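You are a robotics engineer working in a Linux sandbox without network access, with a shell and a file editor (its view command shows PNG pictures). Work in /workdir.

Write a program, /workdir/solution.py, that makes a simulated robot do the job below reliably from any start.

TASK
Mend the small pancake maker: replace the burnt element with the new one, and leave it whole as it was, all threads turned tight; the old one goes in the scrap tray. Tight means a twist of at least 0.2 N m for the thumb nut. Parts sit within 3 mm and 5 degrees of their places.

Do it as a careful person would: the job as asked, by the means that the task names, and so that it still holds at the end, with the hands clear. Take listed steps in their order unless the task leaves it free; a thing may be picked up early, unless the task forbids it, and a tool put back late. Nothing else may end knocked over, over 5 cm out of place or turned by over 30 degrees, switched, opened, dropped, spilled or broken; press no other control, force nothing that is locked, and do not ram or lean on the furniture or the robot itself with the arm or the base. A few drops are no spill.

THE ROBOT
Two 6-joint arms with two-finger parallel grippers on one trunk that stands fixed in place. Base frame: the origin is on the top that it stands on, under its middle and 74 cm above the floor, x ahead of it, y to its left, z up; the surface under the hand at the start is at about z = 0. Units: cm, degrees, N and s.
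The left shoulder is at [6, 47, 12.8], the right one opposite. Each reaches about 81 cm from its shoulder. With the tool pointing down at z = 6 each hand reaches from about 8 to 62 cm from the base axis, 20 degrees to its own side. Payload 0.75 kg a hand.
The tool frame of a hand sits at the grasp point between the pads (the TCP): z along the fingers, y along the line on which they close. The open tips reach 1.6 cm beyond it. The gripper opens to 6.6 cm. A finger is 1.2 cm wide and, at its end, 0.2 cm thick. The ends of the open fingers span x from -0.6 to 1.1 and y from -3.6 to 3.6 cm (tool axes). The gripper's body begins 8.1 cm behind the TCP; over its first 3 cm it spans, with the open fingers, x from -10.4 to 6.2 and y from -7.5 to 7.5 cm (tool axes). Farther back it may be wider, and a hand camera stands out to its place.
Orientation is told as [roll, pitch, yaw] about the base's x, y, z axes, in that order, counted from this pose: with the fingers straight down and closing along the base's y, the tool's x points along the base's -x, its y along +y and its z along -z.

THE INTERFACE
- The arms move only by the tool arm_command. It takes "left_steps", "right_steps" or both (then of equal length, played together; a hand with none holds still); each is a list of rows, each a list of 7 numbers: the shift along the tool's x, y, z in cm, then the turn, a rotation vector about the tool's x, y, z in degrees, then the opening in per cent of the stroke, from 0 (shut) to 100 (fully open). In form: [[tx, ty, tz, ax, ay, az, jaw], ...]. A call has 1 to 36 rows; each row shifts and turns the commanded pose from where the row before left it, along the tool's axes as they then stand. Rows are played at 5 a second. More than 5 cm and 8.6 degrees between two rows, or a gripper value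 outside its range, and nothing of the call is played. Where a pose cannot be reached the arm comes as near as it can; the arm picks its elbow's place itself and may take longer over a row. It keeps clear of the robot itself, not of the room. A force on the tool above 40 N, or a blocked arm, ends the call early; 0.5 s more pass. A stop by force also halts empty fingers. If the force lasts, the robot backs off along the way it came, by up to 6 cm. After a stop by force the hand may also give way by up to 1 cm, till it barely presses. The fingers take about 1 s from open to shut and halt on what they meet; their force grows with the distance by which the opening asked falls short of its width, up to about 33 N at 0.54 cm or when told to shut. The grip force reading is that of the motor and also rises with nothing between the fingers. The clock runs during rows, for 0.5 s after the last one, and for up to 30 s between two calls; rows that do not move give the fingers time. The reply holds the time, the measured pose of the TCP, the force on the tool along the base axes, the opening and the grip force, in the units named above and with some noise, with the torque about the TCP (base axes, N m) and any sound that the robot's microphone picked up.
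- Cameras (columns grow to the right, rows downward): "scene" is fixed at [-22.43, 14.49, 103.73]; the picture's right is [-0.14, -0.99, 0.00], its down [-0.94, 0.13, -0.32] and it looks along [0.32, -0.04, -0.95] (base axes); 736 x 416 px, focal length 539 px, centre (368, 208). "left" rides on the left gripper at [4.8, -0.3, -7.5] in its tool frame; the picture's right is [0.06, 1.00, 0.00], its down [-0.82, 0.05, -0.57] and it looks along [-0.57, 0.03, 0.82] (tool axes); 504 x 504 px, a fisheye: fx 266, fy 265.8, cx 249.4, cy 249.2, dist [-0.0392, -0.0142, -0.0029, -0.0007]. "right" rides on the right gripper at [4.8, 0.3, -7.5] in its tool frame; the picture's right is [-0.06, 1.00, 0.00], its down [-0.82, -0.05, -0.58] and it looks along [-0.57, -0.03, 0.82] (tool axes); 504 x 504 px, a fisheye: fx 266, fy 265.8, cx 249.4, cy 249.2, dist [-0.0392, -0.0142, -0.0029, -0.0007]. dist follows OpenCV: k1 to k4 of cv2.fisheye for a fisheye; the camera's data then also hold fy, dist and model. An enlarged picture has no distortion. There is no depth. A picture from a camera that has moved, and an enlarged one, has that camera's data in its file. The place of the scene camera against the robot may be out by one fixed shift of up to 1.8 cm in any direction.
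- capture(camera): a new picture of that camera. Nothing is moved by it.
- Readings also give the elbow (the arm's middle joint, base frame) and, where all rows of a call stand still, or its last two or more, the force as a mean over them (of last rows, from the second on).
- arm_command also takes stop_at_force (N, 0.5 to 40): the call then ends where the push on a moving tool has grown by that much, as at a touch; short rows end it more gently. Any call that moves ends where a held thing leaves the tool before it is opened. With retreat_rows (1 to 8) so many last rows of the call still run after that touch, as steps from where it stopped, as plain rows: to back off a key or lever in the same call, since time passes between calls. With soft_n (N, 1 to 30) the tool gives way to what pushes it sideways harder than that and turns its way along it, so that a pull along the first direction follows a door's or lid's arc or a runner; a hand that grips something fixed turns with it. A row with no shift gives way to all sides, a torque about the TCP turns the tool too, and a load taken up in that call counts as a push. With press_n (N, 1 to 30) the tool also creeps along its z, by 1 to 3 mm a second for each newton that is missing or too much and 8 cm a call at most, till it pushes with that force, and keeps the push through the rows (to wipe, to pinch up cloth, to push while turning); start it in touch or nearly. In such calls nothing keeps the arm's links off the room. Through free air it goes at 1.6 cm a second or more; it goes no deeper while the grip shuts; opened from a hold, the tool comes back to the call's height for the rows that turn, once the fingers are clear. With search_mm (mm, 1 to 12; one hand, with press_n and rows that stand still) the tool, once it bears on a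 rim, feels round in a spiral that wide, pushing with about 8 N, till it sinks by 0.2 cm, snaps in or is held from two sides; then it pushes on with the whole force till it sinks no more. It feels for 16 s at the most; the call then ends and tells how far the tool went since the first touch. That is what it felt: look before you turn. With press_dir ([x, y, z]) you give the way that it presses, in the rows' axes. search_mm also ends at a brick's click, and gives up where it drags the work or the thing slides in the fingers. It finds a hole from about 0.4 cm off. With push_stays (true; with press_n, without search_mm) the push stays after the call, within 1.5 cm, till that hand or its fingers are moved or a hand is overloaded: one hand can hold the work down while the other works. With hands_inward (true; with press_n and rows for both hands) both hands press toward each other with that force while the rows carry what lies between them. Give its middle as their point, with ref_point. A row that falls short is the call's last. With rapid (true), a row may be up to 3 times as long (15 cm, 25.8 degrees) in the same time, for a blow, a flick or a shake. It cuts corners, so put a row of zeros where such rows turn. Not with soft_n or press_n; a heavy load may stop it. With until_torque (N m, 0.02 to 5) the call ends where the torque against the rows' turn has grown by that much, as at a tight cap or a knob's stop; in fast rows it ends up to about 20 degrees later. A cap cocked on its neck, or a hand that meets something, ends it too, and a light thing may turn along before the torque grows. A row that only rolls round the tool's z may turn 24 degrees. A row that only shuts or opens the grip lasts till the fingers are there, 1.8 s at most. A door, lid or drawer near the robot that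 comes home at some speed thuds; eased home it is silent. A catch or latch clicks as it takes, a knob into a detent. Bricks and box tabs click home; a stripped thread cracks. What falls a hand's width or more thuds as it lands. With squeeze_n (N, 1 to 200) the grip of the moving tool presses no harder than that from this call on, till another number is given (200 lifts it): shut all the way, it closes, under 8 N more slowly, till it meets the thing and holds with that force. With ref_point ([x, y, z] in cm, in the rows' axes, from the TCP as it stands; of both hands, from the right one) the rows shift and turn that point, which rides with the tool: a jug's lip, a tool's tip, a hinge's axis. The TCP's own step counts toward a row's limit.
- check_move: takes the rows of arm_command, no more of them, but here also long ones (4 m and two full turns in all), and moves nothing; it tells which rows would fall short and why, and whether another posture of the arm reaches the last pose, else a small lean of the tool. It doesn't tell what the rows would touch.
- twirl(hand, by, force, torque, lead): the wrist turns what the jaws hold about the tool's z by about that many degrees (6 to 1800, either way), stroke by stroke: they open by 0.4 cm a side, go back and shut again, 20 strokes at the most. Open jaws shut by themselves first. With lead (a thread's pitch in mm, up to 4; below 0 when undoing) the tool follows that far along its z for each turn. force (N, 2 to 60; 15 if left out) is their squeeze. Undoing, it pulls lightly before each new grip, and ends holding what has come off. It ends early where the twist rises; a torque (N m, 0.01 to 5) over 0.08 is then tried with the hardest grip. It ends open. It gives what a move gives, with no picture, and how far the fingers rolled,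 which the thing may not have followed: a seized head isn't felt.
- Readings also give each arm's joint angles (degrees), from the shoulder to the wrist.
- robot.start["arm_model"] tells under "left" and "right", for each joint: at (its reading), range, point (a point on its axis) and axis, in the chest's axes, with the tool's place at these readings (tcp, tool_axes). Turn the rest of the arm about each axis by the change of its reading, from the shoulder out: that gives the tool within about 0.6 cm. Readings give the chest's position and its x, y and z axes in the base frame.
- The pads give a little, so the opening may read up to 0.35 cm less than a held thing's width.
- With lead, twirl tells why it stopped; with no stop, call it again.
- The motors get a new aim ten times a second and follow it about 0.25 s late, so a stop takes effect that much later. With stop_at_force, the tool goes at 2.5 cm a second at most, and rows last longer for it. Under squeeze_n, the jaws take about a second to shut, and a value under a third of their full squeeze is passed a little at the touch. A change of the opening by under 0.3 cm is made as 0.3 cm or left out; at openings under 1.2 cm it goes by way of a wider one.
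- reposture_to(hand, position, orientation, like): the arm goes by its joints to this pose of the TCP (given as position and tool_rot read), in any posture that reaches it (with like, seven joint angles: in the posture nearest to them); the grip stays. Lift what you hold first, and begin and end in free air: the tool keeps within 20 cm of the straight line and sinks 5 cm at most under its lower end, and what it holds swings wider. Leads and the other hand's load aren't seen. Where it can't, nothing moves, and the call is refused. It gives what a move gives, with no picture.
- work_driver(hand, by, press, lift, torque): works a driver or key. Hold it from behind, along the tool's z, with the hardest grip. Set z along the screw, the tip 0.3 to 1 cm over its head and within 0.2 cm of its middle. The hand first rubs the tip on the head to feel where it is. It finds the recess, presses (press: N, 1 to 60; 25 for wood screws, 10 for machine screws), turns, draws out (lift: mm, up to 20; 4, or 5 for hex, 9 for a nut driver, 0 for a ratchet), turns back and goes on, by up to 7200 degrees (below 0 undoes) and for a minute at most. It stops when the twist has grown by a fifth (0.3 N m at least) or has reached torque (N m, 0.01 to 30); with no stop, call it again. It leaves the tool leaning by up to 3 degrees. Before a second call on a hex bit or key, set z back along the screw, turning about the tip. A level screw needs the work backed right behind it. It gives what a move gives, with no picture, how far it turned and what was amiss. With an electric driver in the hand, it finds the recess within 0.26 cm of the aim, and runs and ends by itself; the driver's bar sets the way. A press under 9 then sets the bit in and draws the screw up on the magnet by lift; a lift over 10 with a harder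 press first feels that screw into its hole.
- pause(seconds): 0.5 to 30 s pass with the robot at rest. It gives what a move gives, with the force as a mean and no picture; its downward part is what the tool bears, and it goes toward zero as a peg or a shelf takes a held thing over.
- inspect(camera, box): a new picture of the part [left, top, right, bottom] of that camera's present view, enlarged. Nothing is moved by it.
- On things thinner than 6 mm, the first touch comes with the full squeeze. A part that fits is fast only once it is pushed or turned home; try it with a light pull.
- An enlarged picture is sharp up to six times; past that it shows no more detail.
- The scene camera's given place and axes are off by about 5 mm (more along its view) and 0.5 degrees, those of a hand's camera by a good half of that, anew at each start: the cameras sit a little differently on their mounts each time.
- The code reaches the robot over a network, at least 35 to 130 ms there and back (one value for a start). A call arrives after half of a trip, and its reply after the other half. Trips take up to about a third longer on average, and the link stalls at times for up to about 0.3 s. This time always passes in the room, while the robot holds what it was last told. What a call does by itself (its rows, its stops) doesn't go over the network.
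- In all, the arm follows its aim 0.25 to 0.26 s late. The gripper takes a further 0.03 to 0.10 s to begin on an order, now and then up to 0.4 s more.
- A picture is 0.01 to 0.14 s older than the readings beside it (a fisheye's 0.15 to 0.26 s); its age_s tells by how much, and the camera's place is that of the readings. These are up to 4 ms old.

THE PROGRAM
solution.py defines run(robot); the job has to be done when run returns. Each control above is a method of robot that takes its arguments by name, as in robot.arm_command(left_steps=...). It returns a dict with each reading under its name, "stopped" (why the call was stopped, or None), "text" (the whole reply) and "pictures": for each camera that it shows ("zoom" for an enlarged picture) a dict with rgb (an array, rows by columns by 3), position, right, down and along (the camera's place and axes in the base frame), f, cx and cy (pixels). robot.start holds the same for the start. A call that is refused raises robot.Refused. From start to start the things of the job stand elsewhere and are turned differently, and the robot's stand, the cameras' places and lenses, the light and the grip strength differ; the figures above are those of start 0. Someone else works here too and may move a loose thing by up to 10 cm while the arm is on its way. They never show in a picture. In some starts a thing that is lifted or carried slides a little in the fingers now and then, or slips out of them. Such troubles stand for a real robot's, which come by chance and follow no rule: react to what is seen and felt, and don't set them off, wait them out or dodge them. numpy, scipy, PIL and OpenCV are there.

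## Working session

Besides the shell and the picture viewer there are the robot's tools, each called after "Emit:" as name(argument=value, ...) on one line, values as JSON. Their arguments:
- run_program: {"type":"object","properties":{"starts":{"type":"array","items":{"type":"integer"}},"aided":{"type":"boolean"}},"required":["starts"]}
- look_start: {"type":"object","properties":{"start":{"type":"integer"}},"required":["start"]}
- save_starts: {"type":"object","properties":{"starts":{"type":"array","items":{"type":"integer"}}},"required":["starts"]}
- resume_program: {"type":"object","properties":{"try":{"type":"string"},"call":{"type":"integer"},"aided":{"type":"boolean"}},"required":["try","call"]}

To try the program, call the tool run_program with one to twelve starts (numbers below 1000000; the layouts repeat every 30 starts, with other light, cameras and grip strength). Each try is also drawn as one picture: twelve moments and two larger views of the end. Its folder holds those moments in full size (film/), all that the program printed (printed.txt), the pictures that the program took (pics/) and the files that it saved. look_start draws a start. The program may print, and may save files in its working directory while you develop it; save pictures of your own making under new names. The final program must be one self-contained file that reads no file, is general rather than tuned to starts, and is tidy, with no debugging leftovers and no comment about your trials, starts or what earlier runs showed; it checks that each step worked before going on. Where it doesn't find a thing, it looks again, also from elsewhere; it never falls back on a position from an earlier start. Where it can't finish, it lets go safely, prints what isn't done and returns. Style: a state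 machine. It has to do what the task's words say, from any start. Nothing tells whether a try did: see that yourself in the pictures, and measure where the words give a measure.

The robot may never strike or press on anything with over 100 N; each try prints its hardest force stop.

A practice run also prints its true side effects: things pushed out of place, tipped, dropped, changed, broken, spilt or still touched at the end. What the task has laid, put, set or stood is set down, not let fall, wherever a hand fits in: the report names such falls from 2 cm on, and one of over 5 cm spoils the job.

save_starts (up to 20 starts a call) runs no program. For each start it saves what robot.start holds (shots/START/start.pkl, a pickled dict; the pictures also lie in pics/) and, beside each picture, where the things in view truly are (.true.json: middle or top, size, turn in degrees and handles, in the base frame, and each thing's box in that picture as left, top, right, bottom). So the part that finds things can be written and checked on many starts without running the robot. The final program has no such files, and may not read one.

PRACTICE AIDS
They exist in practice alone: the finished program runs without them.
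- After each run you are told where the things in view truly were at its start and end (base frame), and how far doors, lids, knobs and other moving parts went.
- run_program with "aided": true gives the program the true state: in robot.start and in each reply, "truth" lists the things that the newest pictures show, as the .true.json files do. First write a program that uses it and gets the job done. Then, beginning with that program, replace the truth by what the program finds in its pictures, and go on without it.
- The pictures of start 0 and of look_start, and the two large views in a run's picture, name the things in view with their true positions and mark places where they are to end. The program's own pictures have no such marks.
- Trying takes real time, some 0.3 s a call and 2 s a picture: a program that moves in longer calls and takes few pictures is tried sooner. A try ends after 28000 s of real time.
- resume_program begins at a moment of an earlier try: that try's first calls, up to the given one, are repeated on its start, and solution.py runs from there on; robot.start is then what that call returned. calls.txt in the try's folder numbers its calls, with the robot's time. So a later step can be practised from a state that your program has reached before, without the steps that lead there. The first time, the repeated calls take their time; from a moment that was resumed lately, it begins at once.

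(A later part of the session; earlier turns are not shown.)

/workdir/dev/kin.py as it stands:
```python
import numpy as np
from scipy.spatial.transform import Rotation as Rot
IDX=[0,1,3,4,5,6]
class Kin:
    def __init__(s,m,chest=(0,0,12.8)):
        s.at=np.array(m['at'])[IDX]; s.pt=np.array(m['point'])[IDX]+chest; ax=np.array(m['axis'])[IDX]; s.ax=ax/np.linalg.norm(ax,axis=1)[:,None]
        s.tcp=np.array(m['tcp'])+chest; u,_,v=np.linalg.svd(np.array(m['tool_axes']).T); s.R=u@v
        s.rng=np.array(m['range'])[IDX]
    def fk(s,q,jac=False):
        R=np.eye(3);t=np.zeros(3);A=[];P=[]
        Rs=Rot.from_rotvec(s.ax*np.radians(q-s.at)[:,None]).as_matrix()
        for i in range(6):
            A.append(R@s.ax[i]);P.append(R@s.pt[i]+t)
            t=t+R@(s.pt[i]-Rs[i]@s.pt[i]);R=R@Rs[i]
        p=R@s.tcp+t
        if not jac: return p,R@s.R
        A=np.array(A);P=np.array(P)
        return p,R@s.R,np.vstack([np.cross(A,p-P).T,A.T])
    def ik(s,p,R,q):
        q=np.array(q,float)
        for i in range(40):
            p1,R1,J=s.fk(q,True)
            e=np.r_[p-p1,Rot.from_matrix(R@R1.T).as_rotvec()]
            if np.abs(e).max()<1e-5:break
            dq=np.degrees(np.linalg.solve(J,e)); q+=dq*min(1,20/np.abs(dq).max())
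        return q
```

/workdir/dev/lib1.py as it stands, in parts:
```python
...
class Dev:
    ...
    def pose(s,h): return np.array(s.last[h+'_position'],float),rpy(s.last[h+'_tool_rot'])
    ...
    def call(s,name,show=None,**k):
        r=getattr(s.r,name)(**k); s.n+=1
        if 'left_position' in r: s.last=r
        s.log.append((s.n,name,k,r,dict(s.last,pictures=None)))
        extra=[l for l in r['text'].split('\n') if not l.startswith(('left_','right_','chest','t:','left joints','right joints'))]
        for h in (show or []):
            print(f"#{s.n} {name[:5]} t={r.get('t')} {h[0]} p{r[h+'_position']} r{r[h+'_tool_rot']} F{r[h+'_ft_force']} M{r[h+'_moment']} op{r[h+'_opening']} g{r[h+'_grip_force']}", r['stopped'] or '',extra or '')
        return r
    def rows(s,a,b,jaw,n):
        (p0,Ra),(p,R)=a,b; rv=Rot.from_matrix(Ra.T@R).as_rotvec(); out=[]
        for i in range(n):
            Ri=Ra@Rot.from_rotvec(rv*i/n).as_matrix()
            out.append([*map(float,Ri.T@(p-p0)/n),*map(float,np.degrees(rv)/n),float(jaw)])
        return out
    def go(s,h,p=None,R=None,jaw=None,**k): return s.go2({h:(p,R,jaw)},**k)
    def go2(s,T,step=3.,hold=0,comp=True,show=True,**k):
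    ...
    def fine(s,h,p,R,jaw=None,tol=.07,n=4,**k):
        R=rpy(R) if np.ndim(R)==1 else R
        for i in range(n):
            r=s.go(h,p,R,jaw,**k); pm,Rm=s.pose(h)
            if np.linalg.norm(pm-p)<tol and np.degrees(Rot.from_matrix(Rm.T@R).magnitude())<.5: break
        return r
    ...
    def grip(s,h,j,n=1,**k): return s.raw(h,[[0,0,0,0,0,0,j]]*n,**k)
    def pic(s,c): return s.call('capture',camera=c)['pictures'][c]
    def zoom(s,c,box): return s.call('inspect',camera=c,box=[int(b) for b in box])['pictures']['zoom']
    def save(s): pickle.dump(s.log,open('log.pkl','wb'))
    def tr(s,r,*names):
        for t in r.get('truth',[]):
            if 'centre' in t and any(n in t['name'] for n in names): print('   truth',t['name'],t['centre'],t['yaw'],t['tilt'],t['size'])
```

```bash
cd /workdir; cut -c1-230 runs/008_start18/printed.txt | sed -n '1,14p;44,140p' | grep -v "op3\.[0-9]* g0" | cut -c1-200 | head -100;  ls -l --time-style=full-iso runs/008_start18 | grep -E "start.pkl|log.pkl"
```

```text
#1 arm_c t=1.8 r p[21.97, -22.05, 22.16] r[0.5, -0.1, 0.2] F[1.8, 1.7, 1.3] M[-0.09, -0.01, 0.01] op6.6 g0.0  
#2 arm_c t=3.6 l p[26.97, 21.36, 11.95] r[0.3, 0.1, 0.2] F[2.9, -2.7, 0.0] M[0.04, 0.0, -0.02] op4.31 g0.1  
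#3 arm_c t=7.5 l p[27.17, 21.64, 11.2] r[-0.4, 0.2, 124.5] F[0.2, 0.2, 2.2] M[-0.02, -0.03, 0.0] op4.31 g0.2  ['left hand out of reach, approached as far as the arm can: row 17 (row 17: joint 6 at its
#4 arm_c t=8.3 l p[27.19, 21.66, 11.19] r[-0.4, 0.2, 124.6] F[-0.2, 0.0, 0.5] M[0.05, -0.01, -0.05] op4.31 g0.1  ['left hand out of reach, approached as far as the arm can: row 1 (row 1: joint 6 at it
#5 arm_c t=9.1 l p[27.2, 21.68, 11.16] r[-0.1, 0.2, 125.2] F[0.1, 0.6, 1.7] M[0.06, -0.01, 0.0] op4.31 g0.0  ['left hand out of reach, approached as far as the arm can: row 1 (row 1: joint 6 at its en
#6 arm_c t=9.9 l p[27.35, 21.79, 11.04] r[0.0, 0.2, 125.5] F[-0.7, -0.2, 0.9] M[0.08, 0.04, -0.01] op4.31 g0.0  ['left hand out of reach, approached as far as the arm can: row 1 (row 1: joint 6 at its
#7 arm_c t=11.3 l p[27.33, 21.84, 11.02] r[0.3, 0.1, 125.9] F[0.0, -0.3, 0.1] M[-0.03, -0.07, 0.04] op0.0 g26.0  
#8 arm_c t=12.0 l p[27.3, 21.84, 11.01] r[0.3, 0.1, 125.9] F[-0.3, 0.7, 0.1] M[-0.03, -0.07, 0.0] op0.0 g25.8  ['left hand out of reach, approached as far as the arm can: row 1 (row 1: joint 6 at its 
   truth thumb nut [27.0, 21.4, 6.0] -90.0 0 [2.6, 2.6, 2.2]
   truth thumb nut [27.0, 0.6, 6.0] -90.0 0 [2.6, 2.6, 2.2]
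   truth small pancake maker [26.8, 11.0, 2.9] -90.0 0 [23.4, 18.8, 5.8]
#12 arm_c t=19.1 l p[27.39, 21.95, 10.89] r[0.1, -0.4, -164.0] F[-0.9, 0.2, -0.5] M[-0.01, -0.08, -0.02] op0.03 g0.1  
#38 arm_c t=79.1 l p[27.28, 22.0, 11.45] r[-0.5, -0.7, -163.7] F[-0.7, 1.0, -0.5] M[-0.04, 0.0, 0.0] op0.0 g15.8  
#39 arm_c t=82.3 l p[27.27, 21.99, 11.48] r[0.4, -0.8, 126.1] F[-1.5, 0.7, -0.9] M[-0.08, -0.07, 0.01] op0.0 g16.1  
#41 arm_c t=84.7 l p[27.4, 21.91, 15.27] r[0.4, 0.5, 126.2] F[0.7, -0.3, -2.3] M[-0.07, -0.05, -0.01] op0.0 g15.5  
   truth thumb nut [27.0, 21.4, 6.0] -90.0 0 [2.6, 2.6, 2.2]
   truth thumb nut [27.0, 0.6, 6.0] -90.0 0 [2.6, 2.6, 2.2]
   truth small pancake maker [26.8, 11.0, 2.9] -90.0 0 [23.4, 18.8, 5.8]
#45 arm_c t=86.4 l p[30.07, 29.98, 11.1] r[0.2, 0.3, 99.7] F[2.6, -2.0, 1.5] M[0.01, 0.12, -0.01] op0.0 g16.2  
#46 arm_c t=87.6 l p[29.91, 29.88, 3.94] r[0.2, -0.3, 99.9] F[0.7, -0.4, 1.2] M[0.02, 0.09, 0.04] op0.0 g16.0  
#47 arm_c t=90.2 l p[29.93, 29.92, 1.55] r[0.1, -0.3, 100.0] F[0.9, -0.1, 1.2] M[-0.1, -0.12, 0.02] op0.0 g16.1 stopped in row 10 (left hand): the force on the tool changed by as much as was asked; th
   truth thumb nut [27.0, 21.4, 6.0] -90.0 0 [2.6, 2.6, 2.2]
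   truth thumb nut [27.0, 0.6, 6.0] -90.0 0 [2.6, 2.6, 2.2]
#49 arm_c t=91.6 l p[28.62, 29.53, 1.65] r[1.4, -1.1, 99.7] F[-13.1, 0.5, 13.4] M[0.21, 0.03, 0.11] op4.06 g0.0  
#50 arm_c t=93.2 l p[30.73, 30.59, 13.76] r[-0.9, 0.6, 100.1] F[0.3, -0.3, -1.7] M[-0.09, -0.02, 0.03] op4.28 g0.0  
   truth thumb nut [27.0, 21.4, 6.0] -90.0 0 [2.6, 2.6, 2.2]
   truth thumb nut [27.0, 0.6, 6.0] -90.0 0 [2.6, 2.6, 2.2]
#53 arm_c t=96.5 l p[23.98, 30.0, 20.15] r[0.0, 0.0, 0.4] F[0.1, 0.2, -1.9] M[-0.08, -0.04, 0.0] op6.57 g0.0  
#54 arm_c t=98.9 r p[27.23, 0.71, 11.2] r[-0.8, 0.3, 0.2] F[-2.4, -5.4, -0.5] M[0.04, 0.01, 0.02] op4.31 g0.0  
#55 arm_c t=102.1 r p[27.01, 0.51, 10.6] r[-0.2, -0.5, -90.1] F[2.6, 6.3, 0.7] M[-0.07, -0.03, 0.01] op4.31 g0.1  
#56 arm_c t=102.9 r p[26.92, 0.69, 11.01] r[0.2, 0.1, -90.1] F[0.6, 0.3, -2.6] M[0.06, -0.02, 0.01] op4.31 g0.1  
#57 arm_c t=103.8 r p[26.91, 0.71, 7.71] r[0.3, 0.3, -89.6] F[1.1, 0.4, 2.0] M[-0.08, 0.06, 0.01] op4.31 g0.1  
#58 arm_c t=104.6 r p[26.99, 0.59, 7.22] r[-0.2, 0.0, -90.2] F[0.5, 0.3, 0.5] M[-0.05, 0.0, 0.03] op4.31 g0.0  
#59 arm_c t=105.8 r p[27.01, 0.59, 7.15] r[-0.3, -0.1, -90.5] F[-0.7, 0.7, 4.5] M[-0.01, -0.06, -0.01] op2.51 g32.9  
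#60 arm_c t=109.0 r p[26.21, 0.58, 7.16] r[0.5, -1.0, -160.6] F[-5.5, -8.0, 11.1] M[-0.22, -0.15, -0.08] op2.48 g32.7  
   truth thumb nut [27.7, 21.0, 6.0] -93.0 0 [2.6, 2.6, 2.2]
   truth thumb nut [26.6, 0.2, 6.1] -160.0 0 [2.6, 2.6, 2.2]
   truth small pancake maker [27.0, 10.6, 2.9] -93.0 0 [23.4, 18.8, 5.8]
#64 arm_c t=114.8 r p[26.63, 0.69, 6.87] r[-0.6, -0.1, -90.1] F[-0.4, 1.0, 3.8] M[-0.02, 0.06, 0.01] op2.39 g12.1  
#65 arm_c t=118.0 r p[26.59, 0.71, 6.86] r[0.0, -0.5, -160.7] F[0.3, 1.8, -1.6] M[-0.15, -0.08, 0.0] op2.33 g15.3  
#68 arm_c t=123.5 r p[26.65, 0.57, 6.85] r[-0.7, -0.5, -90.1] F[-2.1, -3.2, -0.6] M[0.12, -0.12, 0.06] op2.51 g12.8  
#69 arm_c t=126.8 r p[26.53, 0.67, 6.91] r[0.3, -0.7, -160.5] F[-0.9, -0.7, -0.9] M[-0.16, -0.06, -0.04] op2.33 g15.8  
#72 arm_c t=132.6 r p[26.6, 0.65, 6.89] r[-0.7, -0.5, -90.1] F[-2.3, -2.5, 0.3] M[0.11, 0.0, 0.01] op2.51 g12.5  
#73 arm_c t=136.3 r p[26.65, 0.73, 6.96] r[0.1, -0.7, -160.5] F[-0.1, 4.4, 0.0] M[-0.12, -0.07, -0.02] op2.33 g15.3  
#76 arm_c t=141.8 r p[26.57, 0.64, 6.95] r[-0.7, -0.6, -90.2] F[-2.3, 0.2, 3.7] M[-0.04, 0.11, 0.04] op2.39 g15.8  
#77 arm_c t=145.0 r p[26.6, 0.7, 6.99] r[0.2, -0.8, -160.5] F[-0.3, 3.2, -0.1] M[-0.26, -0.03, -0.01] op2.33 g14.0  
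#80 arm_c t=150.5 r p[26.6, 0.57, 7.01] r[-0.8, -0.7, -90.2] F[0.4, 0.4, 1.2] M[-0.07, 0.09, -0.01] op2.51 g12.4  
#81 arm_c t=153.7 r p[26.64, 0.71, 7.07] r[0.2, -0.7, -160.7] F[0.5, 6.2, -1.2] M[-0.14, 0.1, -0.07] op2.33 g15.6  
   truth thumb nut [27.8, 21.0, 6.0] -93.0 0 [2.6, 2.6, 2.2]
   truth thumb nut [26.6, 0.2, 6.5] 135.0 0 [2.6, 2.6, 2.2]
   truth small pancake maker [27.0, 10.6, 2.9] -93.0 0 [23.4, 18.8, 5.8]
#85 arm_c t=159.5 r p[26.63, 0.42, 7.09] r[-0.9, -1.1, -90.1] F[-2.1, -1.7, 4.0] M[-0.1, 0.13, 0.04] op2.51 g12.2  
#86 arm_c t=162.8 r p[26.52, 0.59, 7.17] r[0.4, -1.1, -160.7] F[-0.9, 2.2, 0.8] M[-0.21, 0.09, -0.03] op2.36 g15.6  
   truth thumb nut [27.8, 20.9, 6.0] -94.0 0 [2.6, 2.6, 2.2]
   truth thumb nut [26.5, 0.1, 6.5] 46.0 0 [2.6, 2.6, 2.2]
   truth small pancake maker [27.0, 10.5, 2.9] -94.0 0 [23.4, 18.8, 5.8]
#90 arm_c t=168.4 r p[26.53, 0.59, 7.2] r[-0.9, -0.9, -90.0] F[-1.0, 1.6, 0.4] M[0.03, 0.1, -0.03] op2.51 g12.7  
#91 arm_c t=171.6 r p[26.54, 0.55, 7.28] r[0.5, -1.2, -160.5] F[-1.3, 0.2, 0.6] M[0.02, 0.09, -0.01] op2.48 g15.2  
#93 arm_c t=174.4 r p[27.02, 0.54, 10.76] r[0.4, -0.7, -160.4] F[-0.8, 0.6, -1.6] M[0.04, -0.09, -0.02] op2.48 g15.3  
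   truth thumb nut [27.8, 20.9, 6.0] -94.0 0 [2.6, 2.6, 2.2]
   truth thumb nut [27.0, 0.0, 10.2] -33.0 2 [2.6, 2.6, 2.2]
   truth small pancake maker [27.0, 10.5, 2.9] -94.0 0 [23.4, 18.8, 5.8]
#97 arm_c t=176.2 r p[13.91, -2.82, 11.24] r[-0.4, 0.3, -160.3] F[1.6, 5.3, -0.6] M[-0.06, 0.04, 0.04] op2.48 g14.9  
#98 arm_c t=177.4 r p[13.93, -3.01, 4.3] r[-0.3, 0.5, -160.2] F[0.0, 0.5, 1.3] M[-0.03, -0.01, 0.02] op2.48 g15.8  
#99 arm_c t=180.1 r p[14.05, -3.09, 1.84] r[-0.3, 0.5, -160.2] F[0.3, -2.1, -0.1] M[0.1, 0.05, -0.03] op2.48 g14.8 stopped in row 10 (right hand): the force on the tool changed by as much as was asked
   truth thumb nut [27.8, 20.9, 6.0] -94.0 0 [2.6, 2.6, 2.2]
   truth thumb nut [14.2, -3.7, 1.1] -34.0 1 [2.6, 2.6, 2.2]
#101 arm_c t=181.3 r p[13.99, -3.08, 1.82] r[-0.3, 0.4, -160.1] F[-0.7, -0.8, 0.2] M[0.06, -0.05, 0.0] op4.28 g0.1  
#102 arm_c t=182.9 r p[14.1, -3.04, 13.75] r[0.4, 0.0, -160.3] F[0.4, 0.1, -2.6] M[0.01, -0.04, 0.0] op4.28 g0.1  
   truth thumb nut [27.8, 20.9, 6.0] -94.0 0 [2.6, 2.6, 2.2]
   truth thumb nut [14.2, -3.7, 1.1] -34.0 0 [2.6, 2.6, 2.2]
#105 arm_c t=185.1 r p[16.98, -8.52, 16.13] r[-0.3, 0.6, -111.7] F[0.8, 4.6, 0.1] M[0.09, 0.01, -0.03] op6.57 g0.0  ['right hand out of reach, approached as far as the arm can: row 7 (row 7: joint 6 a
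#106 arm_c t=188.1 l p[26.87, 25.77, 10.19] r[-1.3, 0.9, -89.5] F[0.4, -0.1, 2.0] M[0.07, 0.1, 0.02] op6.57 g0.1  
#107 arm_c t=188.8 l p[27.04, 25.48, 11.17] r[0.3, 0.1, -90.4] F[-0.4, -0.4, -1.8] M[-0.06, -0.07, 0.0] op6.57 g0.1  
#109 arm_c t=190.1 l p[27.45, 25.89, 4.91] r[0.8, -0.1, -88.0] F[-2.2, 6.9, 19.5] M[0.12, -0.48, 0.23] op6.54 g0.1  
#110 arm_c t=190.9 l p[27.58, 26.02, 4.44] r[0.5, 0.2, -87.8] F[0.9, 11.5, 20.4] M[0.25, -0.58, 0.47] op6.6 g1.0  
#112 arm_c t=192.6 l p[26.95, 25.29, 4.2] r[-0.1, -0.3, -91.2] F[1.6, 4.1, 16.0] M[0.06, -0.01, 0.0] op0.0 g17.2  
#114 arm_c t=195.0 l p[27.02, 24.58, 5.92] r[0.6, -0.8, -90.4] F[1.8, 0.5, 9.1] M[-0.1, -0.06, 0.03] op0.0 g16.6  
   truth well plate [27.2, 9.6, 4.6] -95.0 4 [31.2, 17.2, 1.8]
   truth small pancake maker [27.0, 9.5, 3.3] -95.0 4 [23.4, 18.8, 5.8]
#116 arm_c t=197.1 l p[26.6, 24.71, 6.64] r[-0.4, 0.4, -90.3] F[0.6, -0.8, -0.3] M[-0.08, -0.03, 0.04] op0.0 g16.9  
   truth well plate [27.2, 9.3, 4.2] -95.0 0 [31.2, 17.2, 1.8]
   truth small pancake maker [27.0, 9.3, 2.9] -95.0 0 [23.4, 18.8, 5.8]
#118 arm_c t=199.2 l p[26.43, 24.9, 7.48] r[-0.7, 0.7, -89.9] F[0.0, 0.2, -2.7] M[-0.05, -0.07, -0.01] op0.0 g17.6  
   truth well plate [27.2, 9.3, 4.2] -95.0 0 [31.2, 17.2, 1.8]
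   truth small pancake maker [27.0, 9.3, 2.9] -95.0 0 [23.4, 18.8, 5.8]
#120 arm_c t=201.2 l p[26.43, 24.93, 8.64] r[-0.2, 0.1, -90.6] F[0.2, 0.4, -2.0] M[-0.08, -0.05, 0.0] op0.0 g18.1  
   truth well plate [27.2, 9.3, 4.2] -95.0 0 [31.2, 17.2, 1.8]
   truth small pancake maker [27.0, 9.3, 2.9] -95.0 0 [23.4, 18.8, 5.8]
-rw-r--r-- 1 agent agent 24262039 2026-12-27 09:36:08.760979776 +0000 log.pkl
-rw-r--r-- 1 agent agent  2448560 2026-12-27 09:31:49.461256320 +0000 start.pkl
```

```bash
cd /workdir; cat > solution.py <<'E'
import sys; sys.path.insert(0,'/workdir/dev')
from lib1 import *
def both(d,rows,**k):
    for h in H: d.jaw[h]=rows[-1][6]
    return d.call('arm_command',show=H if k.pop('show',0) else None,left_steps=rows,right_steps=rows,**k)
def roll(d,deg,jaw,dz=0,**k):
    n=math.ceil(abs(deg)/23.9)
    return both(d,[[0,0,dz/n,0,0,deg/n,jaw]]*n,**k)
def truth(d,*n):
    r=d.call('capture',camera='scene'); d.tr(r,*n); return {t['name']:t for t in r['truth'] if 'centre' in t}
def run(robot):
    d=Dev(robot)
    try:
        N={'left':np.array([27,21.4,0]),'right':np.array([27,.6,0])}
        d.go2({'left':([27,23,20],[0,0,0],65),'right':([27,-3,20],[0,0,0],65)})
        d.go2({h:(N[h]+[0,0,12],[0,0,-105],65) for h in H})
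        for i in range(2): d.go2({h:(N[h]+[0,0,10],[0,0,-105],65) for h in H})
        for i in range(2): d.go2({h:(N[h]+[0,0,7.2],[0,0,-105],65) for h in H})
        for i in range(9):
            both(d,[[0,0,0,0,0,0,0]],squeeze_n=200 if i==0 else 15)
            roll(d,-225,0,dz=-.06,show=1)
            if i==8: break
            both(d,[[0,0,0,0,0,0,55]])
            roll(d,225,55)
            if i in(0,7): truth(d,'nut','maker')
        d.go2({h:(d.pose(h)[0]+[0,0,3.5],d.pose(h)[1],0) for h in H},step=.5); truth(d,'nut','maker')
        P={'left':np.array([30,31,0]),'right':np.array([16,-4,0])}
        d.go2({h:(P[h]+[0,0,11],[0,0,0],0) for h in H})
        for h in H:
            d.go(h,P[h]+[0,0,4],[0,0,0])
            d.go(h,P[h]+[0,0,1],[0,0,0],step=.3,stop_at_force=6)
            d.grip(h,65)
            d.go(h,P[h]+[0,0,14],[0,0,0]); d.pic(h)
        d.go('right',[24,-22,20],[0,0,0],jaw=100)
        h='left'
        d.go(h,[27,21.4,10],[0,0,0],jaw=100); d.pic(h); d.zoom(h,[170,100,330,260])
        T=truth(d,'nut','plate')['well plate']; a=np.radians(T['yaw']+180)
        G=np.array(T['centre'])+14.5*np.array([np.cos(a),np.sin(a),0]); G[2]=0; R=[0,0,T['yaw']]
        d.fine(h,G+[0,0,9],R,n=2); d.pic(h)
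        d.fine(h,G+[0,0,4.4],R,n=2); d.pic(h)
        d.grip(h,0,squeeze_n=200); d.pic(h)
        for i in range(4):
            p,_=d.pose(h); d.go(h,p+[0,0,1.2],R,step=.4,hold=3); truth(d,'plate','maker')
        d.pic(h)
    finally: d.save()
E
```

```text
(no output)
```

Emit:
run_program(starts=[18], aided=true)

```text
start 18: the program ran to its end; ended at 116 s after 77 calls; force stops 1, the hardest at 40 N; side effects: pm plate is still touched; picture: runs/009_start18/film.png
truly, at the start (base frame, cm): well plate middle [27.0, 11.0, 4.2], turned -90.0 degrees; new element middle [6.7, -22.5, 1.5], turned -59.0 degrees; thumb nut middle [27.0, 21.4, 6.0], turned -90.0 degrees; thumb nut middle [27.0, 0.6, 6.0], turned -90.0 degrees; scrap tray top [37.0, -16.5, 0.4], turned -90.0 degrees; leaflet middle [51.8, 19.7, 13.3], turned -84.0 degrees; scrap tray middle [37.0, -16.5, 1.8], turned -90.0 degrees; card insert middle [20.0, -16.0, 1.4], turned -90.0 degrees; small pancake maker middle [26.8, 11.0, 2.9], turned -90.0 degrees
truly, at the end (base frame, cm): well plate middle [25.2, 7.9, 5.4], turned -114.0 degrees; new element middle [6.7, -22.5, 1.5], turned -59.0 degrees; thumb nut middle [29.4, 16.8, 9.2], turned 97.0 degrees; thumb nut middle [20.8, -1.8, 5.6], turned -10.0 degrees; scrap tray top [37.0, -16.5, 0.4], turned -90.0 degrees; small pancake maker middle [25.2, 8.2, 3.8], turned -115.0 degrees; leaflet middle [51.8, 19.7, 13.3], turned -84.0 degrees; card insert middle [20.0, -16.0, 1.4], turned -90.0 degrees; scrap tray middle [37.0, -16.5, 1.8], turned -90.0 degrees
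op4.25 g0.0  ['stops so far: 1, the hardest at 40 N']
#56 arm_c t=97.7 r p[23.99, -22.12, 20.29] r[0.8, 0.0, -0.2] F[1.2, 2.9, -0.2] M[0.03, -0.1, -0.01] op6.6 g0.0  ['stops so far: 1, the hardest at 40 N']
#57 arm_c t=99.1 l p[26.62, 21.59, 9.18] r[0.9, 1.0, -0.1] F[-1.0, 2.3, 0.6] M[0.09, 0.03, -0.01] op6.6 g0.1  ['stops so far: 1, the hardest at 40 N']
   truth well plate [25.5, 8.3, 4.2] -116.0 0 [31.2, 17.2, 1.8]
   truth thumb nut [30.0, 17.8, 6.6] 96.0 0 [2.6, 2.6, 2.2]
   truth thumb nut [21.1, -1.0, 6.5] -11.0 0 [2.6, 2.6, 2.2]
#61 arm_c t=103.0 l p[32.0, 21.22, 9.06] r[0.3, 0.0, -116.3] F[-2.0, 1.4, 0.6] M[0.02, -0.01, 0.0] op6.6 g0.0  ['stops so far: 1, the hardest at 40 N']
#62 arm_c t=103.7 l p[31.8, 21.32, 9.05] r[-0.3, 0.0, -116.0] F[1.8, -2.1, -1.1] M[0.03, -0.04, -0.06] op6.6 g0.0  ['stops so far: 1, the hardest at 40 N']
#64 arm_c t=104.9 l p[31.8, 21.38, 4.41] r[0.2, -0.3, -115.6] F[0.3, -0.7, 1.0] M[0.02, 0.03, 0.0] op6.6 g0.1  ['stops so far: 1, the hardest at 40 N']
#65 arm_c t=105.7 l p[31.89, 21.25, 4.34] r[-0.2, 0.1, -116.1] F[-2.1, 1.9, 0.1] M[-0.07, -0.01, 0.04] op6.6 g0.2  ['stops so far: 1, the hardest at 40 N']
#67 arm_c t=107.4 l p[31.89, 21.22, 4.34] r[-0.2, 0.2, -116.3] F[-2.8, 2.6, 0.3] M[-0.02, 0.21, -0.03] op4.37 g32.5  ['stops so far: 1, the hardest at 40 N']
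#69 arm_c t=109.9 l p[31.77, 21.3, 5.07] r[-0.7, 0.1, -116.2] F[0.9, -1.7, -8.6] M[-0.01, -0.16, -0.15] op4.37 g32.6  ['stops so far: 1, the hardest at 40 N']
   truth well plate [25.5, 8.4, 4.5] -115.0 2 [31.2, 17.2, 1.8]
   truth small pancake maker [25.4, 8.5, 2.9] -115.0 0 [23.4, 18.8, 5.8]
#71 arm_c t=112.0 l p[31.64, 21.1, 6.2] r[0.0, 0.1, -116.3] F[0.6, -2.9, -8.6] M[0.0, -0.15, -0.04] op4.37 g32.7  ['stops so far: 1, the hardest at 40 N']
   truth well plate [25.4, 8.1, 4.8] -115.0 5 [31.2, 17.2, 1.8]
   truth small pancake maker [25.3, 8.3, 3.2] -115.0 4 [23.4, 18.8, 5.8]
#73 arm_c t=114.0 l p[31.45, 20.99, 7.4] r[-0.2, -0.4, -116.2] F[-1.5, -3.7, -8.7] M[0.01, -0.39, -0.16] op4.37 g32.7  ['stops so far: 1, the hardest at 40 N']
   truth well plate [25.3, 8.0, 5.2] -115.0 8 [31.2, 17.2, 1.8]
   truth small pancake maker [25.2, 8.2, 3.6] -115.0 7 [23.4, 18.8, 5.8]
#75 arm_c t=116.1 l p[31.24, 20.9, 8.41] r[-0.2, 0.2, -115.7] F[-0.3, -4.7, -10.6] M[0.01, -0.14, 0.01] op4.37 g32.5  ['stops so far: 1, the hardest at 40 N']
   truth well plate [25.2, 7.9, 5.4] -114.0 11 [31.2, 17.2, 1.8]
   truth small pancake maker [25.2, 8.2, 3.8] -115.0 10 [23.4, 18.8, 5.8]
```

```bash
cd /workdir; cut -c1-260 runs/009_start18/printed.txt | sed -n '1,16p;24,62p' | sed "s/\['stops so far.*//"
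```

```text
#1 arm_c t=1.5 l p[26.93, 23.09, 19.99] r[0.2, 0.2, 0.2] F[2.3, -2.9, 1.2] M[0.06, 0.11, -0.04] op4.31 g0.0  
#1 arm_c t=1.5 r p[26.8, -3.04, 19.89] r[-0.4, 0.1, 0.2] F[-3.0, -5.2, -0.7] M[-0.07, 0.05, 0.02] op4.31 g0.1  
#2 arm_c t=5.0 l p[27.08, 21.39, 11.9] r[0.1, 0.3, -105.4] F[-0.2, 0.1, 1.6] M[0.08, 0.1, 0.0] op4.31 g0.1  
#2 arm_c t=5.0 r p[27.14, 0.65, 11.83] r[0.1, 0.1, -105.1] F[-0.5, -0.2, 0.5] M[-0.01, 0.06, 0.01] op4.31 g0.2  
#3 arm_c t=5.7 l p[26.98, 21.38, 10.07] r[0.1, 0.1, -104.8] F[-0.2, -0.3, 1.3] M[0.1, 0.0, 0.0] op4.31 g0.0  
#3 arm_c t=5.7 r p[27.09, 0.62, 10.11] r[0.1, 0.2, -105.4] F[0.6, 1.6, 0.5] M[-0.05, 0.06, 0.03] op4.31 g0.0  
#4 arm_c t=6.5 l p[27.04, 21.39, 9.97] r[-0.1, -0.1, -104.9] F[0.6, 0.2, 1.9] M[0.1, 0.05, 0.0] op4.31 g0.1  
#4 arm_c t=6.5 r p[26.94, 0.56, 9.83] r[-0.2, -0.3, -104.7] F[0.5, 1.2, 1.5] M[0.01, -0.04, 0.0] op4.31 g0.1  
#5 arm_c t=7.3 l p[26.97, 21.44, 7.15] r[0.0, 0.0, -104.8] F[0.5, 0.3, 1.9] M[0.08, 0.08, -0.01] op4.31 g0.0  
#5 arm_c t=7.3 r p[27.02, 0.64, 7.34] r[0.1, 0.1, -105.2] F[0.1, 0.6, 0.4] M[-0.02, 0.03, 0.01] op4.31 g0.1  
#6 arm_c t=8.3 l p[26.96, 21.43, 7.06] r[0.0, 0.1, -105.7] F[-1.6, 1.6, 0.0] M[0.01, 0.01, 0.04] op4.31 g0.0  
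#6 arm_c t=8.3 r p[26.88, 0.56, 6.88] r[-0.1, -0.4, -104.8] F[-1.6, -2.4, -0.3] M[0.03, -0.05, 0.01] op4.31 g0.1  
#8 arm_c t=12.2 l p[26.9, 21.23, 7.19] r[-0.2, -0.3, 118.5] F[-3.5, 1.8, -0.2] M[0.02, -0.36, -0.02] op2.33 g32.7  
#8 arm_c t=12.2 r p[25.85, 1.03, 6.83] r[0.7, -0.2, 120.8] F[-2.5, 0.1, 1.9] M[0.04, -0.09, -0.05] op2.33 g33.0  
   truth thumb nut [26.7, 20.8, 6.1] 142.0 0 [2.6, 2.6, 2.2]
   truth thumb nut [26.2, 0.0, 6.0] 67.0 0 [2.6, 2.6, 2.2]
#25 arm_c t=45.3 l p[27.03, 21.11, 7.54] r[-0.1, -0.3, 118.7] F[-1.3, 1.0, 1.3] M[-0.03, -0.3, 0.0] op2.36 g13.4  
#25 arm_c t=45.3 r p[26.46, 0.54, 6.83] r[1.1, 0.3, 120.5] F[-0.8, 0.8, -1.8] M[-0.07, -0.06, -0.02] op2.36 g12.0  
#29 arm_c t=53.0 l p[27.05, 21.13, 7.61] r[-0.1, -0.4, 118.6] F[-0.8, 0.4, -1.2] M[-0.1, -0.18, -0.02] op2.36 g13.1  
#29 arm_c t=53.0 r p[26.4, 0.69, 6.94] r[0.8, 0.3, 120.4] F[-0.8, 2.5, 3.7] M[-0.05, -0.06, -0.02] op2.36 g12.9  
#33 arm_c t=60.7 l p[27.04, 21.16, 7.65] r[0.0, -0.4, 118.7] F[-0.6, 0.2, 0.1] M[-0.12, -0.25, -0.04] op2.36 g12.8  
#33 arm_c t=60.7 r p[26.34, 0.69, 7.0] r[0.9, 0.1, 120.1] F[-0.8, 1.7, 4.2] M[-0.01, 0.03, -0.04] op2.36 g12.5  
#37 arm_c t=68.4 l p[27.02, 21.1, 7.77] r[0.0, -0.4, 118.7] F[-1.0, -0.7, 0.2] M[-0.06, -0.23, -0.01] op2.36 g12.6  
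#37 arm_c t=68.4 r p[26.4, 0.63, 7.1] r[1.0, 0.3, 120.3] F[-2.4, 0.0, -0.8] M[0.03, -0.13, -0.02] op2.33 g16.2  
   truth thumb nut [26.7, 20.9, 6.5] -81.0 0 [2.6, 2.6, 2.2]
   truth thumb nut [26.4, 0.1, 6.5] -170.0 0 [2.6, 2.6, 2.2]
   truth small pancake maker [26.4, 10.5, 2.9] -91.0 0 [23.4, 18.8, 5.8]
#42 arm_c t=76.2 l p[27.04, 21.15, 7.83] r[0.1, -0.5, 118.1] F[-1.2, 0.2, 1.6] M[0.12, -0.3, -0.03] op2.36 g13.2  
#42 arm_c t=76.2 r p[26.36, 0.66, 7.17] r[0.9, 0.2, 120.6] F[-1.4, 1.9, 1.7] M[0.04, -0.17, 0.0] op2.33 g15.8  
#43 arm_c t=79.0 l p[26.49, 21.21, 10.78] r[0.3, -1.1, 119.0] F[1.1, -3.1, -12.5] M[0.0, -0.13, 0.03] op2.36 g12.9  
#43 arm_c t=79.0 r p[26.16, 0.72, 9.99] r[1.9, 0.9, 121.3] F[-0.5, 3.5, -11.2] M[0.15, -0.08, -0.01] op2.33 g15.9  
   truth thumb nut [26.1, 21.0, 9.5] 144.0 1 [2.6, 2.6, 2.2]
   truth thumb nut [26.2, 0.2, 9.4] 56.0 1 [2.6, 2.6, 2.2]
   truth small pancake maker [25.9, 10.6, 5.8] -90.0 1 [23.4, 18.8, 5.8]
#45 arm_c t=80.6 l p[26.23, 21.71, 11.25] r[0.6, 0.9, 93.7] F[-1.3, 1.8, -1.0] M[0.1, 0.01, -0.07] op1.58 g0.1 stopped in row 5 (right hand): the force on the tool passed its limit at 40 N (the readings are from after the stop); the commanded pose is now the m
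#45 arm_c t=80.6 r p[23.09, 0.69, 7.15] r[2.2, 2.6, 96.8] F[-2.9, -6.2, -2.6] M[0.16, -0.13, -0.02] op2.36 g14.5 stopped in row 5 (right hand): the force on the tool passed its limit at 40 N (the readings are from after the stop); the commanded pose is now the
#46 arm_c t=83.6 l p[29.92, 30.66, 3.83] r[-0.1, 0.3, 0.1] F[0.5, -0.1, 2.1] M[0.05, 0.06, 0.02] op0.0 g0.1  
#47 arm_c t=86.3 l p[30.08, 30.92, 1.55] r[0.0, 0.2, -0.1] F[1.6, -1.2, 1.2] M[-0.06, -0.09, 0.01] op0.0 g0.1 stopped in row 10 (left hand): the force on the tool changed by as much as was asked; the commanded pose now lies on the row's line, as far along as t
#48 arm_c t=87.5 l p[29.98, 30.67, 1.64] r[-0.2, 0.2, -0.4] F[1.6, -2.5, 1.3] M[0.0, -0.02, -0.02] op4.28 g0.1  
#49 arm_c t=89.1 l p[29.95, 31.37, 13.74] r[0.5, 0.5, 0.5] F[0.8, -0.3, -1.6] M[-0.04, -0.07, -0.03] op4.31 g0.1  
#51 arm_c t=92.2 r p[19.24, -1.51, 6.64] r[2.5, -1.7, 31.4] F[-0.2, 0.1, 0.7] M[0.08, -0.06, 0.0] op1.05 g0.7 stopped in row 10 (right hand): the held thing left the tool; the commanded pose is now the measured one 
#52 arm_c t=92.9 r p[19.04, -1.65, 6.62] r[2.2, -1.2, 30.9] F[-4.2, -8.3, 1.2] M[0.15, -0.04, -0.1] op0.06 g2.9 stopped in row 1 (right hand): the force on the tool changed by as much as was asked; the commanded pose now lies on the row's line, as far along as
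#53 arm_c t=94.3 r p[19.57, -1.37, 6.92] r[2.8, -1.9, 31.1] F[0.3, 0.0, 1.9] M[0.01, -0.02, 0.0] op4.25 g0.1  
#54 arm_c t=95.7 r p[15.85, -4.09, 13.39] r[-0.8, 0.0, 0.0] F[-0.2, 0.1, -1.6] M[0.06, 0.03, 0.0] op4.25 g0.0  
#56 arm_c t=97.7 r p[23.99, -22.12, 20.29] r[0.8, 0.0, -0.2] F[1.2, 2.9, -0.2] M[0.03, -0.1, -0.01] op6.6 g0.0  
#57 arm_c t=99.1 l p[26.62, 21.59, 9.18] r[0.9, 1.0, -0.1] F[-1.0, 2.3, 0.6] M[0.09, 0.03, -0.01] op6.6 g0.1  
   truth well plate [25.5, 8.3, 4.2] -116.0 0 [31.2, 17.2, 1.8]
   truth thumb nut [30.0, 17.8, 6.6] 96.0 0 [2.6, 2.6, 2.2]
   truth thumb nut [21.1, -1.0, 6.5] -11.0 0 [2.6, 2.6, 2.2]
#61 arm_c t=103.0 l p[32.0, 21.22, 9.06] r[0.3, 0.0, -116.3] F[-2.0, 1.4, 0.6] M[0.02, -0.01, 0.0] op6.6 g0.0  
#62 arm_c t=103.7 l p[31.8, 21.32, 9.05] r[-0.3, 0.0, -116.0] F[1.8, -2.1, -1.1] M[0.03, -0.04, -0.06] op6.6 g0.0  
#64 arm_c t=104.9 l p[31.8, 21.38, 4.41] r[0.2, -0.3, -115.6] F[0.3, -0.7, 1.0] M[0.02, 0.03, 0.0] op6.6 g0.1  
#65 arm_c t=105.7 l p[31.89, 21.25, 4.34] r[-0.2, 0.1, -116.1] F[-2.1, 1.9, 0.1] M[-0.07, -0.01, 0.04] op6.6 g0.2  
#67 arm_c t=107.4 l p[31.89, 21.22, 4.34] r[-0.2, 0.2, -116.3] F[-2.8, 2.6, 0.3] M[-0.02, 0.21, -0.03] op4.37 g32.5  
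#69 arm_c t=109.9 l p[31.77, 21.3, 5.07] r[-0.7, 0.1, -116.2] F[0.9, -1.7, -8.6] M[-0.01, -0.16, -0.15] op4.37 g32.6  
```

View /workdir/runs/009_start18/film.png

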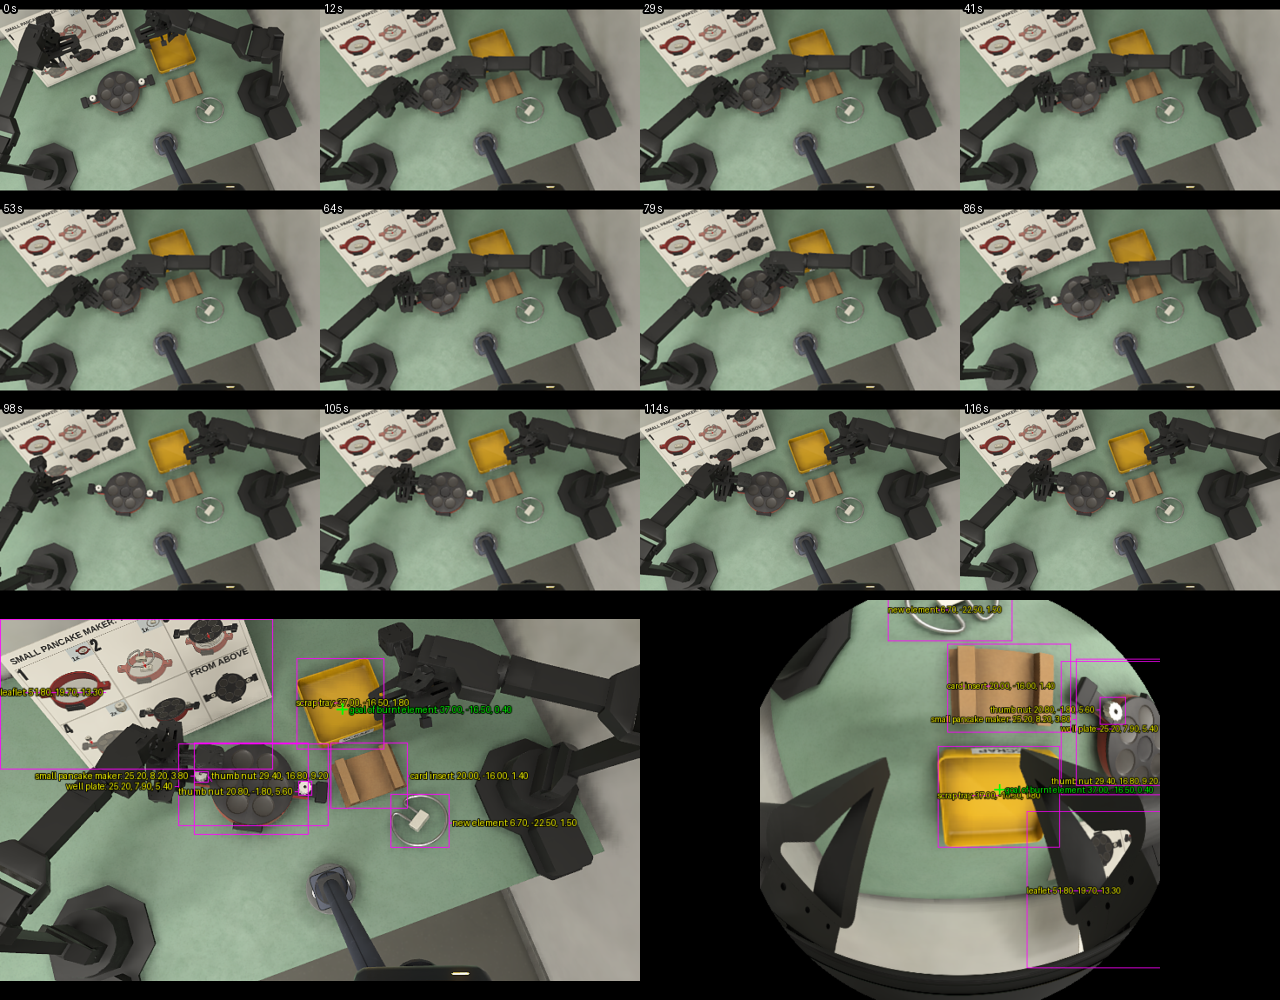

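```bash
cd /workdir; python3 - <<'E'
s=open('solution.py').read()
a=s.index("        d.go2({'left':([27,23,20]"); b=s.index("        d.go2({h:(d.pose(h)[0]+[0,0,3.5]")
s=s[:a]+"""        for i in range(2):
            both(d,[[0,0,0,0,0,0,55]]*3+[[0,0,0,0,0,22.5,55]]*10+[[0,0,0,0,0,0,0]]*3+[[0,0,-.006,0,0,-22.5,0]]*10,squeeze_n=200,show=1); truth(d,'nut')
"""+s[b:]
s=s.replace("step=.5); truth(d,'nut','maker')","step=.5,stop_at_force=7); truth(d,'nut','maker')")
open('solution.py','w').write(s)
E
sed -n 40,44p runs/009_start18/calls.txt
```

```text
40 72.0 s capture
41 73.6 s arm_command
42 76.2 s arm_command
43 79.0 s arm_command
44 79.1 s capture
```

Emit:
resume_program(try="runs/009_start18", call=42, aided=true)

```text
start 18: the program ran to its end; ended at 128 s after 39 calls; force stops 0; side effects: pm plate is still touched; picture: runs/010_start18/film.png
truly, at the start (base frame, cm): well plate middle [27.0, 11.0, 4.2], turned -90.0 degrees; new element middle [6.7, -22.5, 1.5], turned -59.0 degrees; thumb nut middle [27.0, 21.4, 6.0], turned -90.0 degrees; thumb nut middle [27.0, 0.6, 6.0], turned -90.0 degrees; scrap tray top [37.0, -16.5, 0.4], turned -90.0 degrees; leaflet middle [51.8, 19.7, 13.3], turned -84.0 degrees; scrap tray middle [37.0, -16.5, 1.8], turned -90.0 degrees; card insert middle [20.0, -16.0, 1.4], turned -90.0 degrees; small pancake maker middle [26.8, 11.0, 2.9], turned -90.0 degrees
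truly, at the end (base frame, cm): well plate middle [26.5, 10.5, 6.4], turned -90.0 degrees; new element middle [6.7, -22.5, 1.5], turned -59.0 degrees; thumb nut middle [29.8, 30.8, 1.1], turned 115.0 degrees; thumb nut middle [16.1, -4.6, 1.1], turned 22.0 degrees; burnt element middle [26.3, 10.5, 2.9], turned -90.0 degrees; scrap tray top [37.0, -16.5, 0.4], turned -90.0 degrees; small pancake maker middle [26.3, 10.5, 2.9], turned -90.0 degrees; card insert middle [20.0, -16.0, 1.4], turned -90.0 degrees; scrap tray middle [37.0, -16.5, 1.8], turned -90.0 degrees; leaflet middle [51.8, 19.7, 13.3], turned -84.0 degrees
2.33 g32.3 stopped in row 8 (right hand): the force on the tool changed by as much as was asked; the commanded pose now lies on the row's line, as far along as the tool got ["stopped in row 8 (right hand): the force on the tool changed by as much as was asked; the commanded pose now lies on the row's line, as far along as the tool got"]
#15 arm_c t=106.5 r p[16.05, -4.02, 1.9] r[-0.3, 0.2, -0.2] F[0.0, -1.2, 0.3] M[0.07, -0.02, -0.03] op4.31 g0.1  
#16 arm_c t=108.1 r p[15.99, -4.01, 13.69] r[-0.4, -0.1, 0.1] F[0.2, 0.1, -2.3] M[0.09, 0.02, -0.02] op4.31 g0.0  
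#18 arm_c t=110.2 r p[23.85, -22.04, 20.19] r[1.1, 0.2, 0.1] F[1.9, 1.8, 2.4] M[0.07, -0.1, 0.0] op6.6 g0.0  
#19 arm_c t=111.7 l p[26.8, 21.57, 9.23] r[1.1, 0.8, 0.1] F[-2.1, 2.9, 0.6] M[0.09, 0.05, 0.01] op6.6 g0.1  
   truth well plate [26.6, 10.5, 4.2] -91.0 0 [31.2, 17.2, 1.8]
   truth thumb nut [16.1, -4.6, 1.1] 22.0 0 [2.6, 2.6, 2.2]
#23 arm_c t=114.9 l p[26.96, 25.0, 9.02] r[0.3, -0.3, -91.2] F[2.5, -2.1, -0.5] M[0.09, 0.0, -0.04] op6.6 g0.0  
#24 arm_c t=115.7 l p[26.81, 25.02, 8.98] r[-0.2, 0.2, -90.8] F[-1.8, 2.7, -0.5] M[-0.06, -0.06, 0.02] op6.6 g0.0  
#26 arm_c t=116.7 l p[26.84, 24.98, 4.52] r[-0.1, 0.0, -91.4] F[-0.2, -1.4, 1.7] M[0.1, 0.01, 0.0] op6.6 g0.1  
#27 arm_c t=117.5 l p[26.87, 24.97, 4.24] r[0.1, -0.1, -90.8] F[-0.4, 0.0, 1.8] M[0.07, 0.08, 0.03] op6.6 g0.1  
#29 arm_c t=119.3 l p[26.84, 25.03, 4.11] r[-0.1, 0.1, -90.9] F[0.6, -0.8, 6.9] M[0.19, -0.04, -0.01] op4.37 g32.8  
#31 arm_c t=121.8 l p[26.92, 25.06, 5.43] r[0.1, 0.0, -91.2] F[0.2, 0.4, -4.6] M[0.04, -0.09, -0.02] op4.37 g32.2  
   truth well plate [26.6, 10.5, 4.8] -90.0 3 [31.2, 17.2, 1.8]
   truth small pancake maker [26.3, 10.5, 2.9] -90.0 0 [23.4, 18.8, 5.8]
#33 arm_c t=123.8 l p[26.88, 25.05, 6.6] r[-0.1, 0.0, -91.2] F[-0.4, 0.5, -5.1] M[0.05, -0.14, -0.16] op4.37 g32.6  
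   truth well plate [26.6, 10.5, 5.3] -90.0 6 [31.2, 17.2, 1.8]
   truth small pancake maker [26.3, 10.5, 2.9] -90.0 0 [23.4, 18.8, 5.8]
#35 arm_c t=125.9 l p[26.84, 24.99, 7.74] r[-0.2, -0.1, -91.0] F[0.0, -0.9, -4.8] M[0.05, -0.03, -0.05] op4.37 g32.3  
   truth well plate [26.5, 10.4, 5.9] -90.0 8 [31.2, 17.2, 1.8]
   truth small pancake maker [26.3, 10.5, 2.9] -90.0 0 [23.4, 18.8, 5.8]
#37 arm_c t=128.0 l p[26.81, 24.93, 9.0] r[0.2, -0.3, -90.9] F[0.1, -1.7, -5.6] M[0.06, -0.07, -0.06] op4.37 g32.5  
   truth well plate [26.5, 10.5, 6.4] -90.0 11 [31.2, 17.2, 1.8]
   truth small pancake maker [26.3, 10.5, 2.9] -90.0 0 [23.4, 18.8, 5.8]
```

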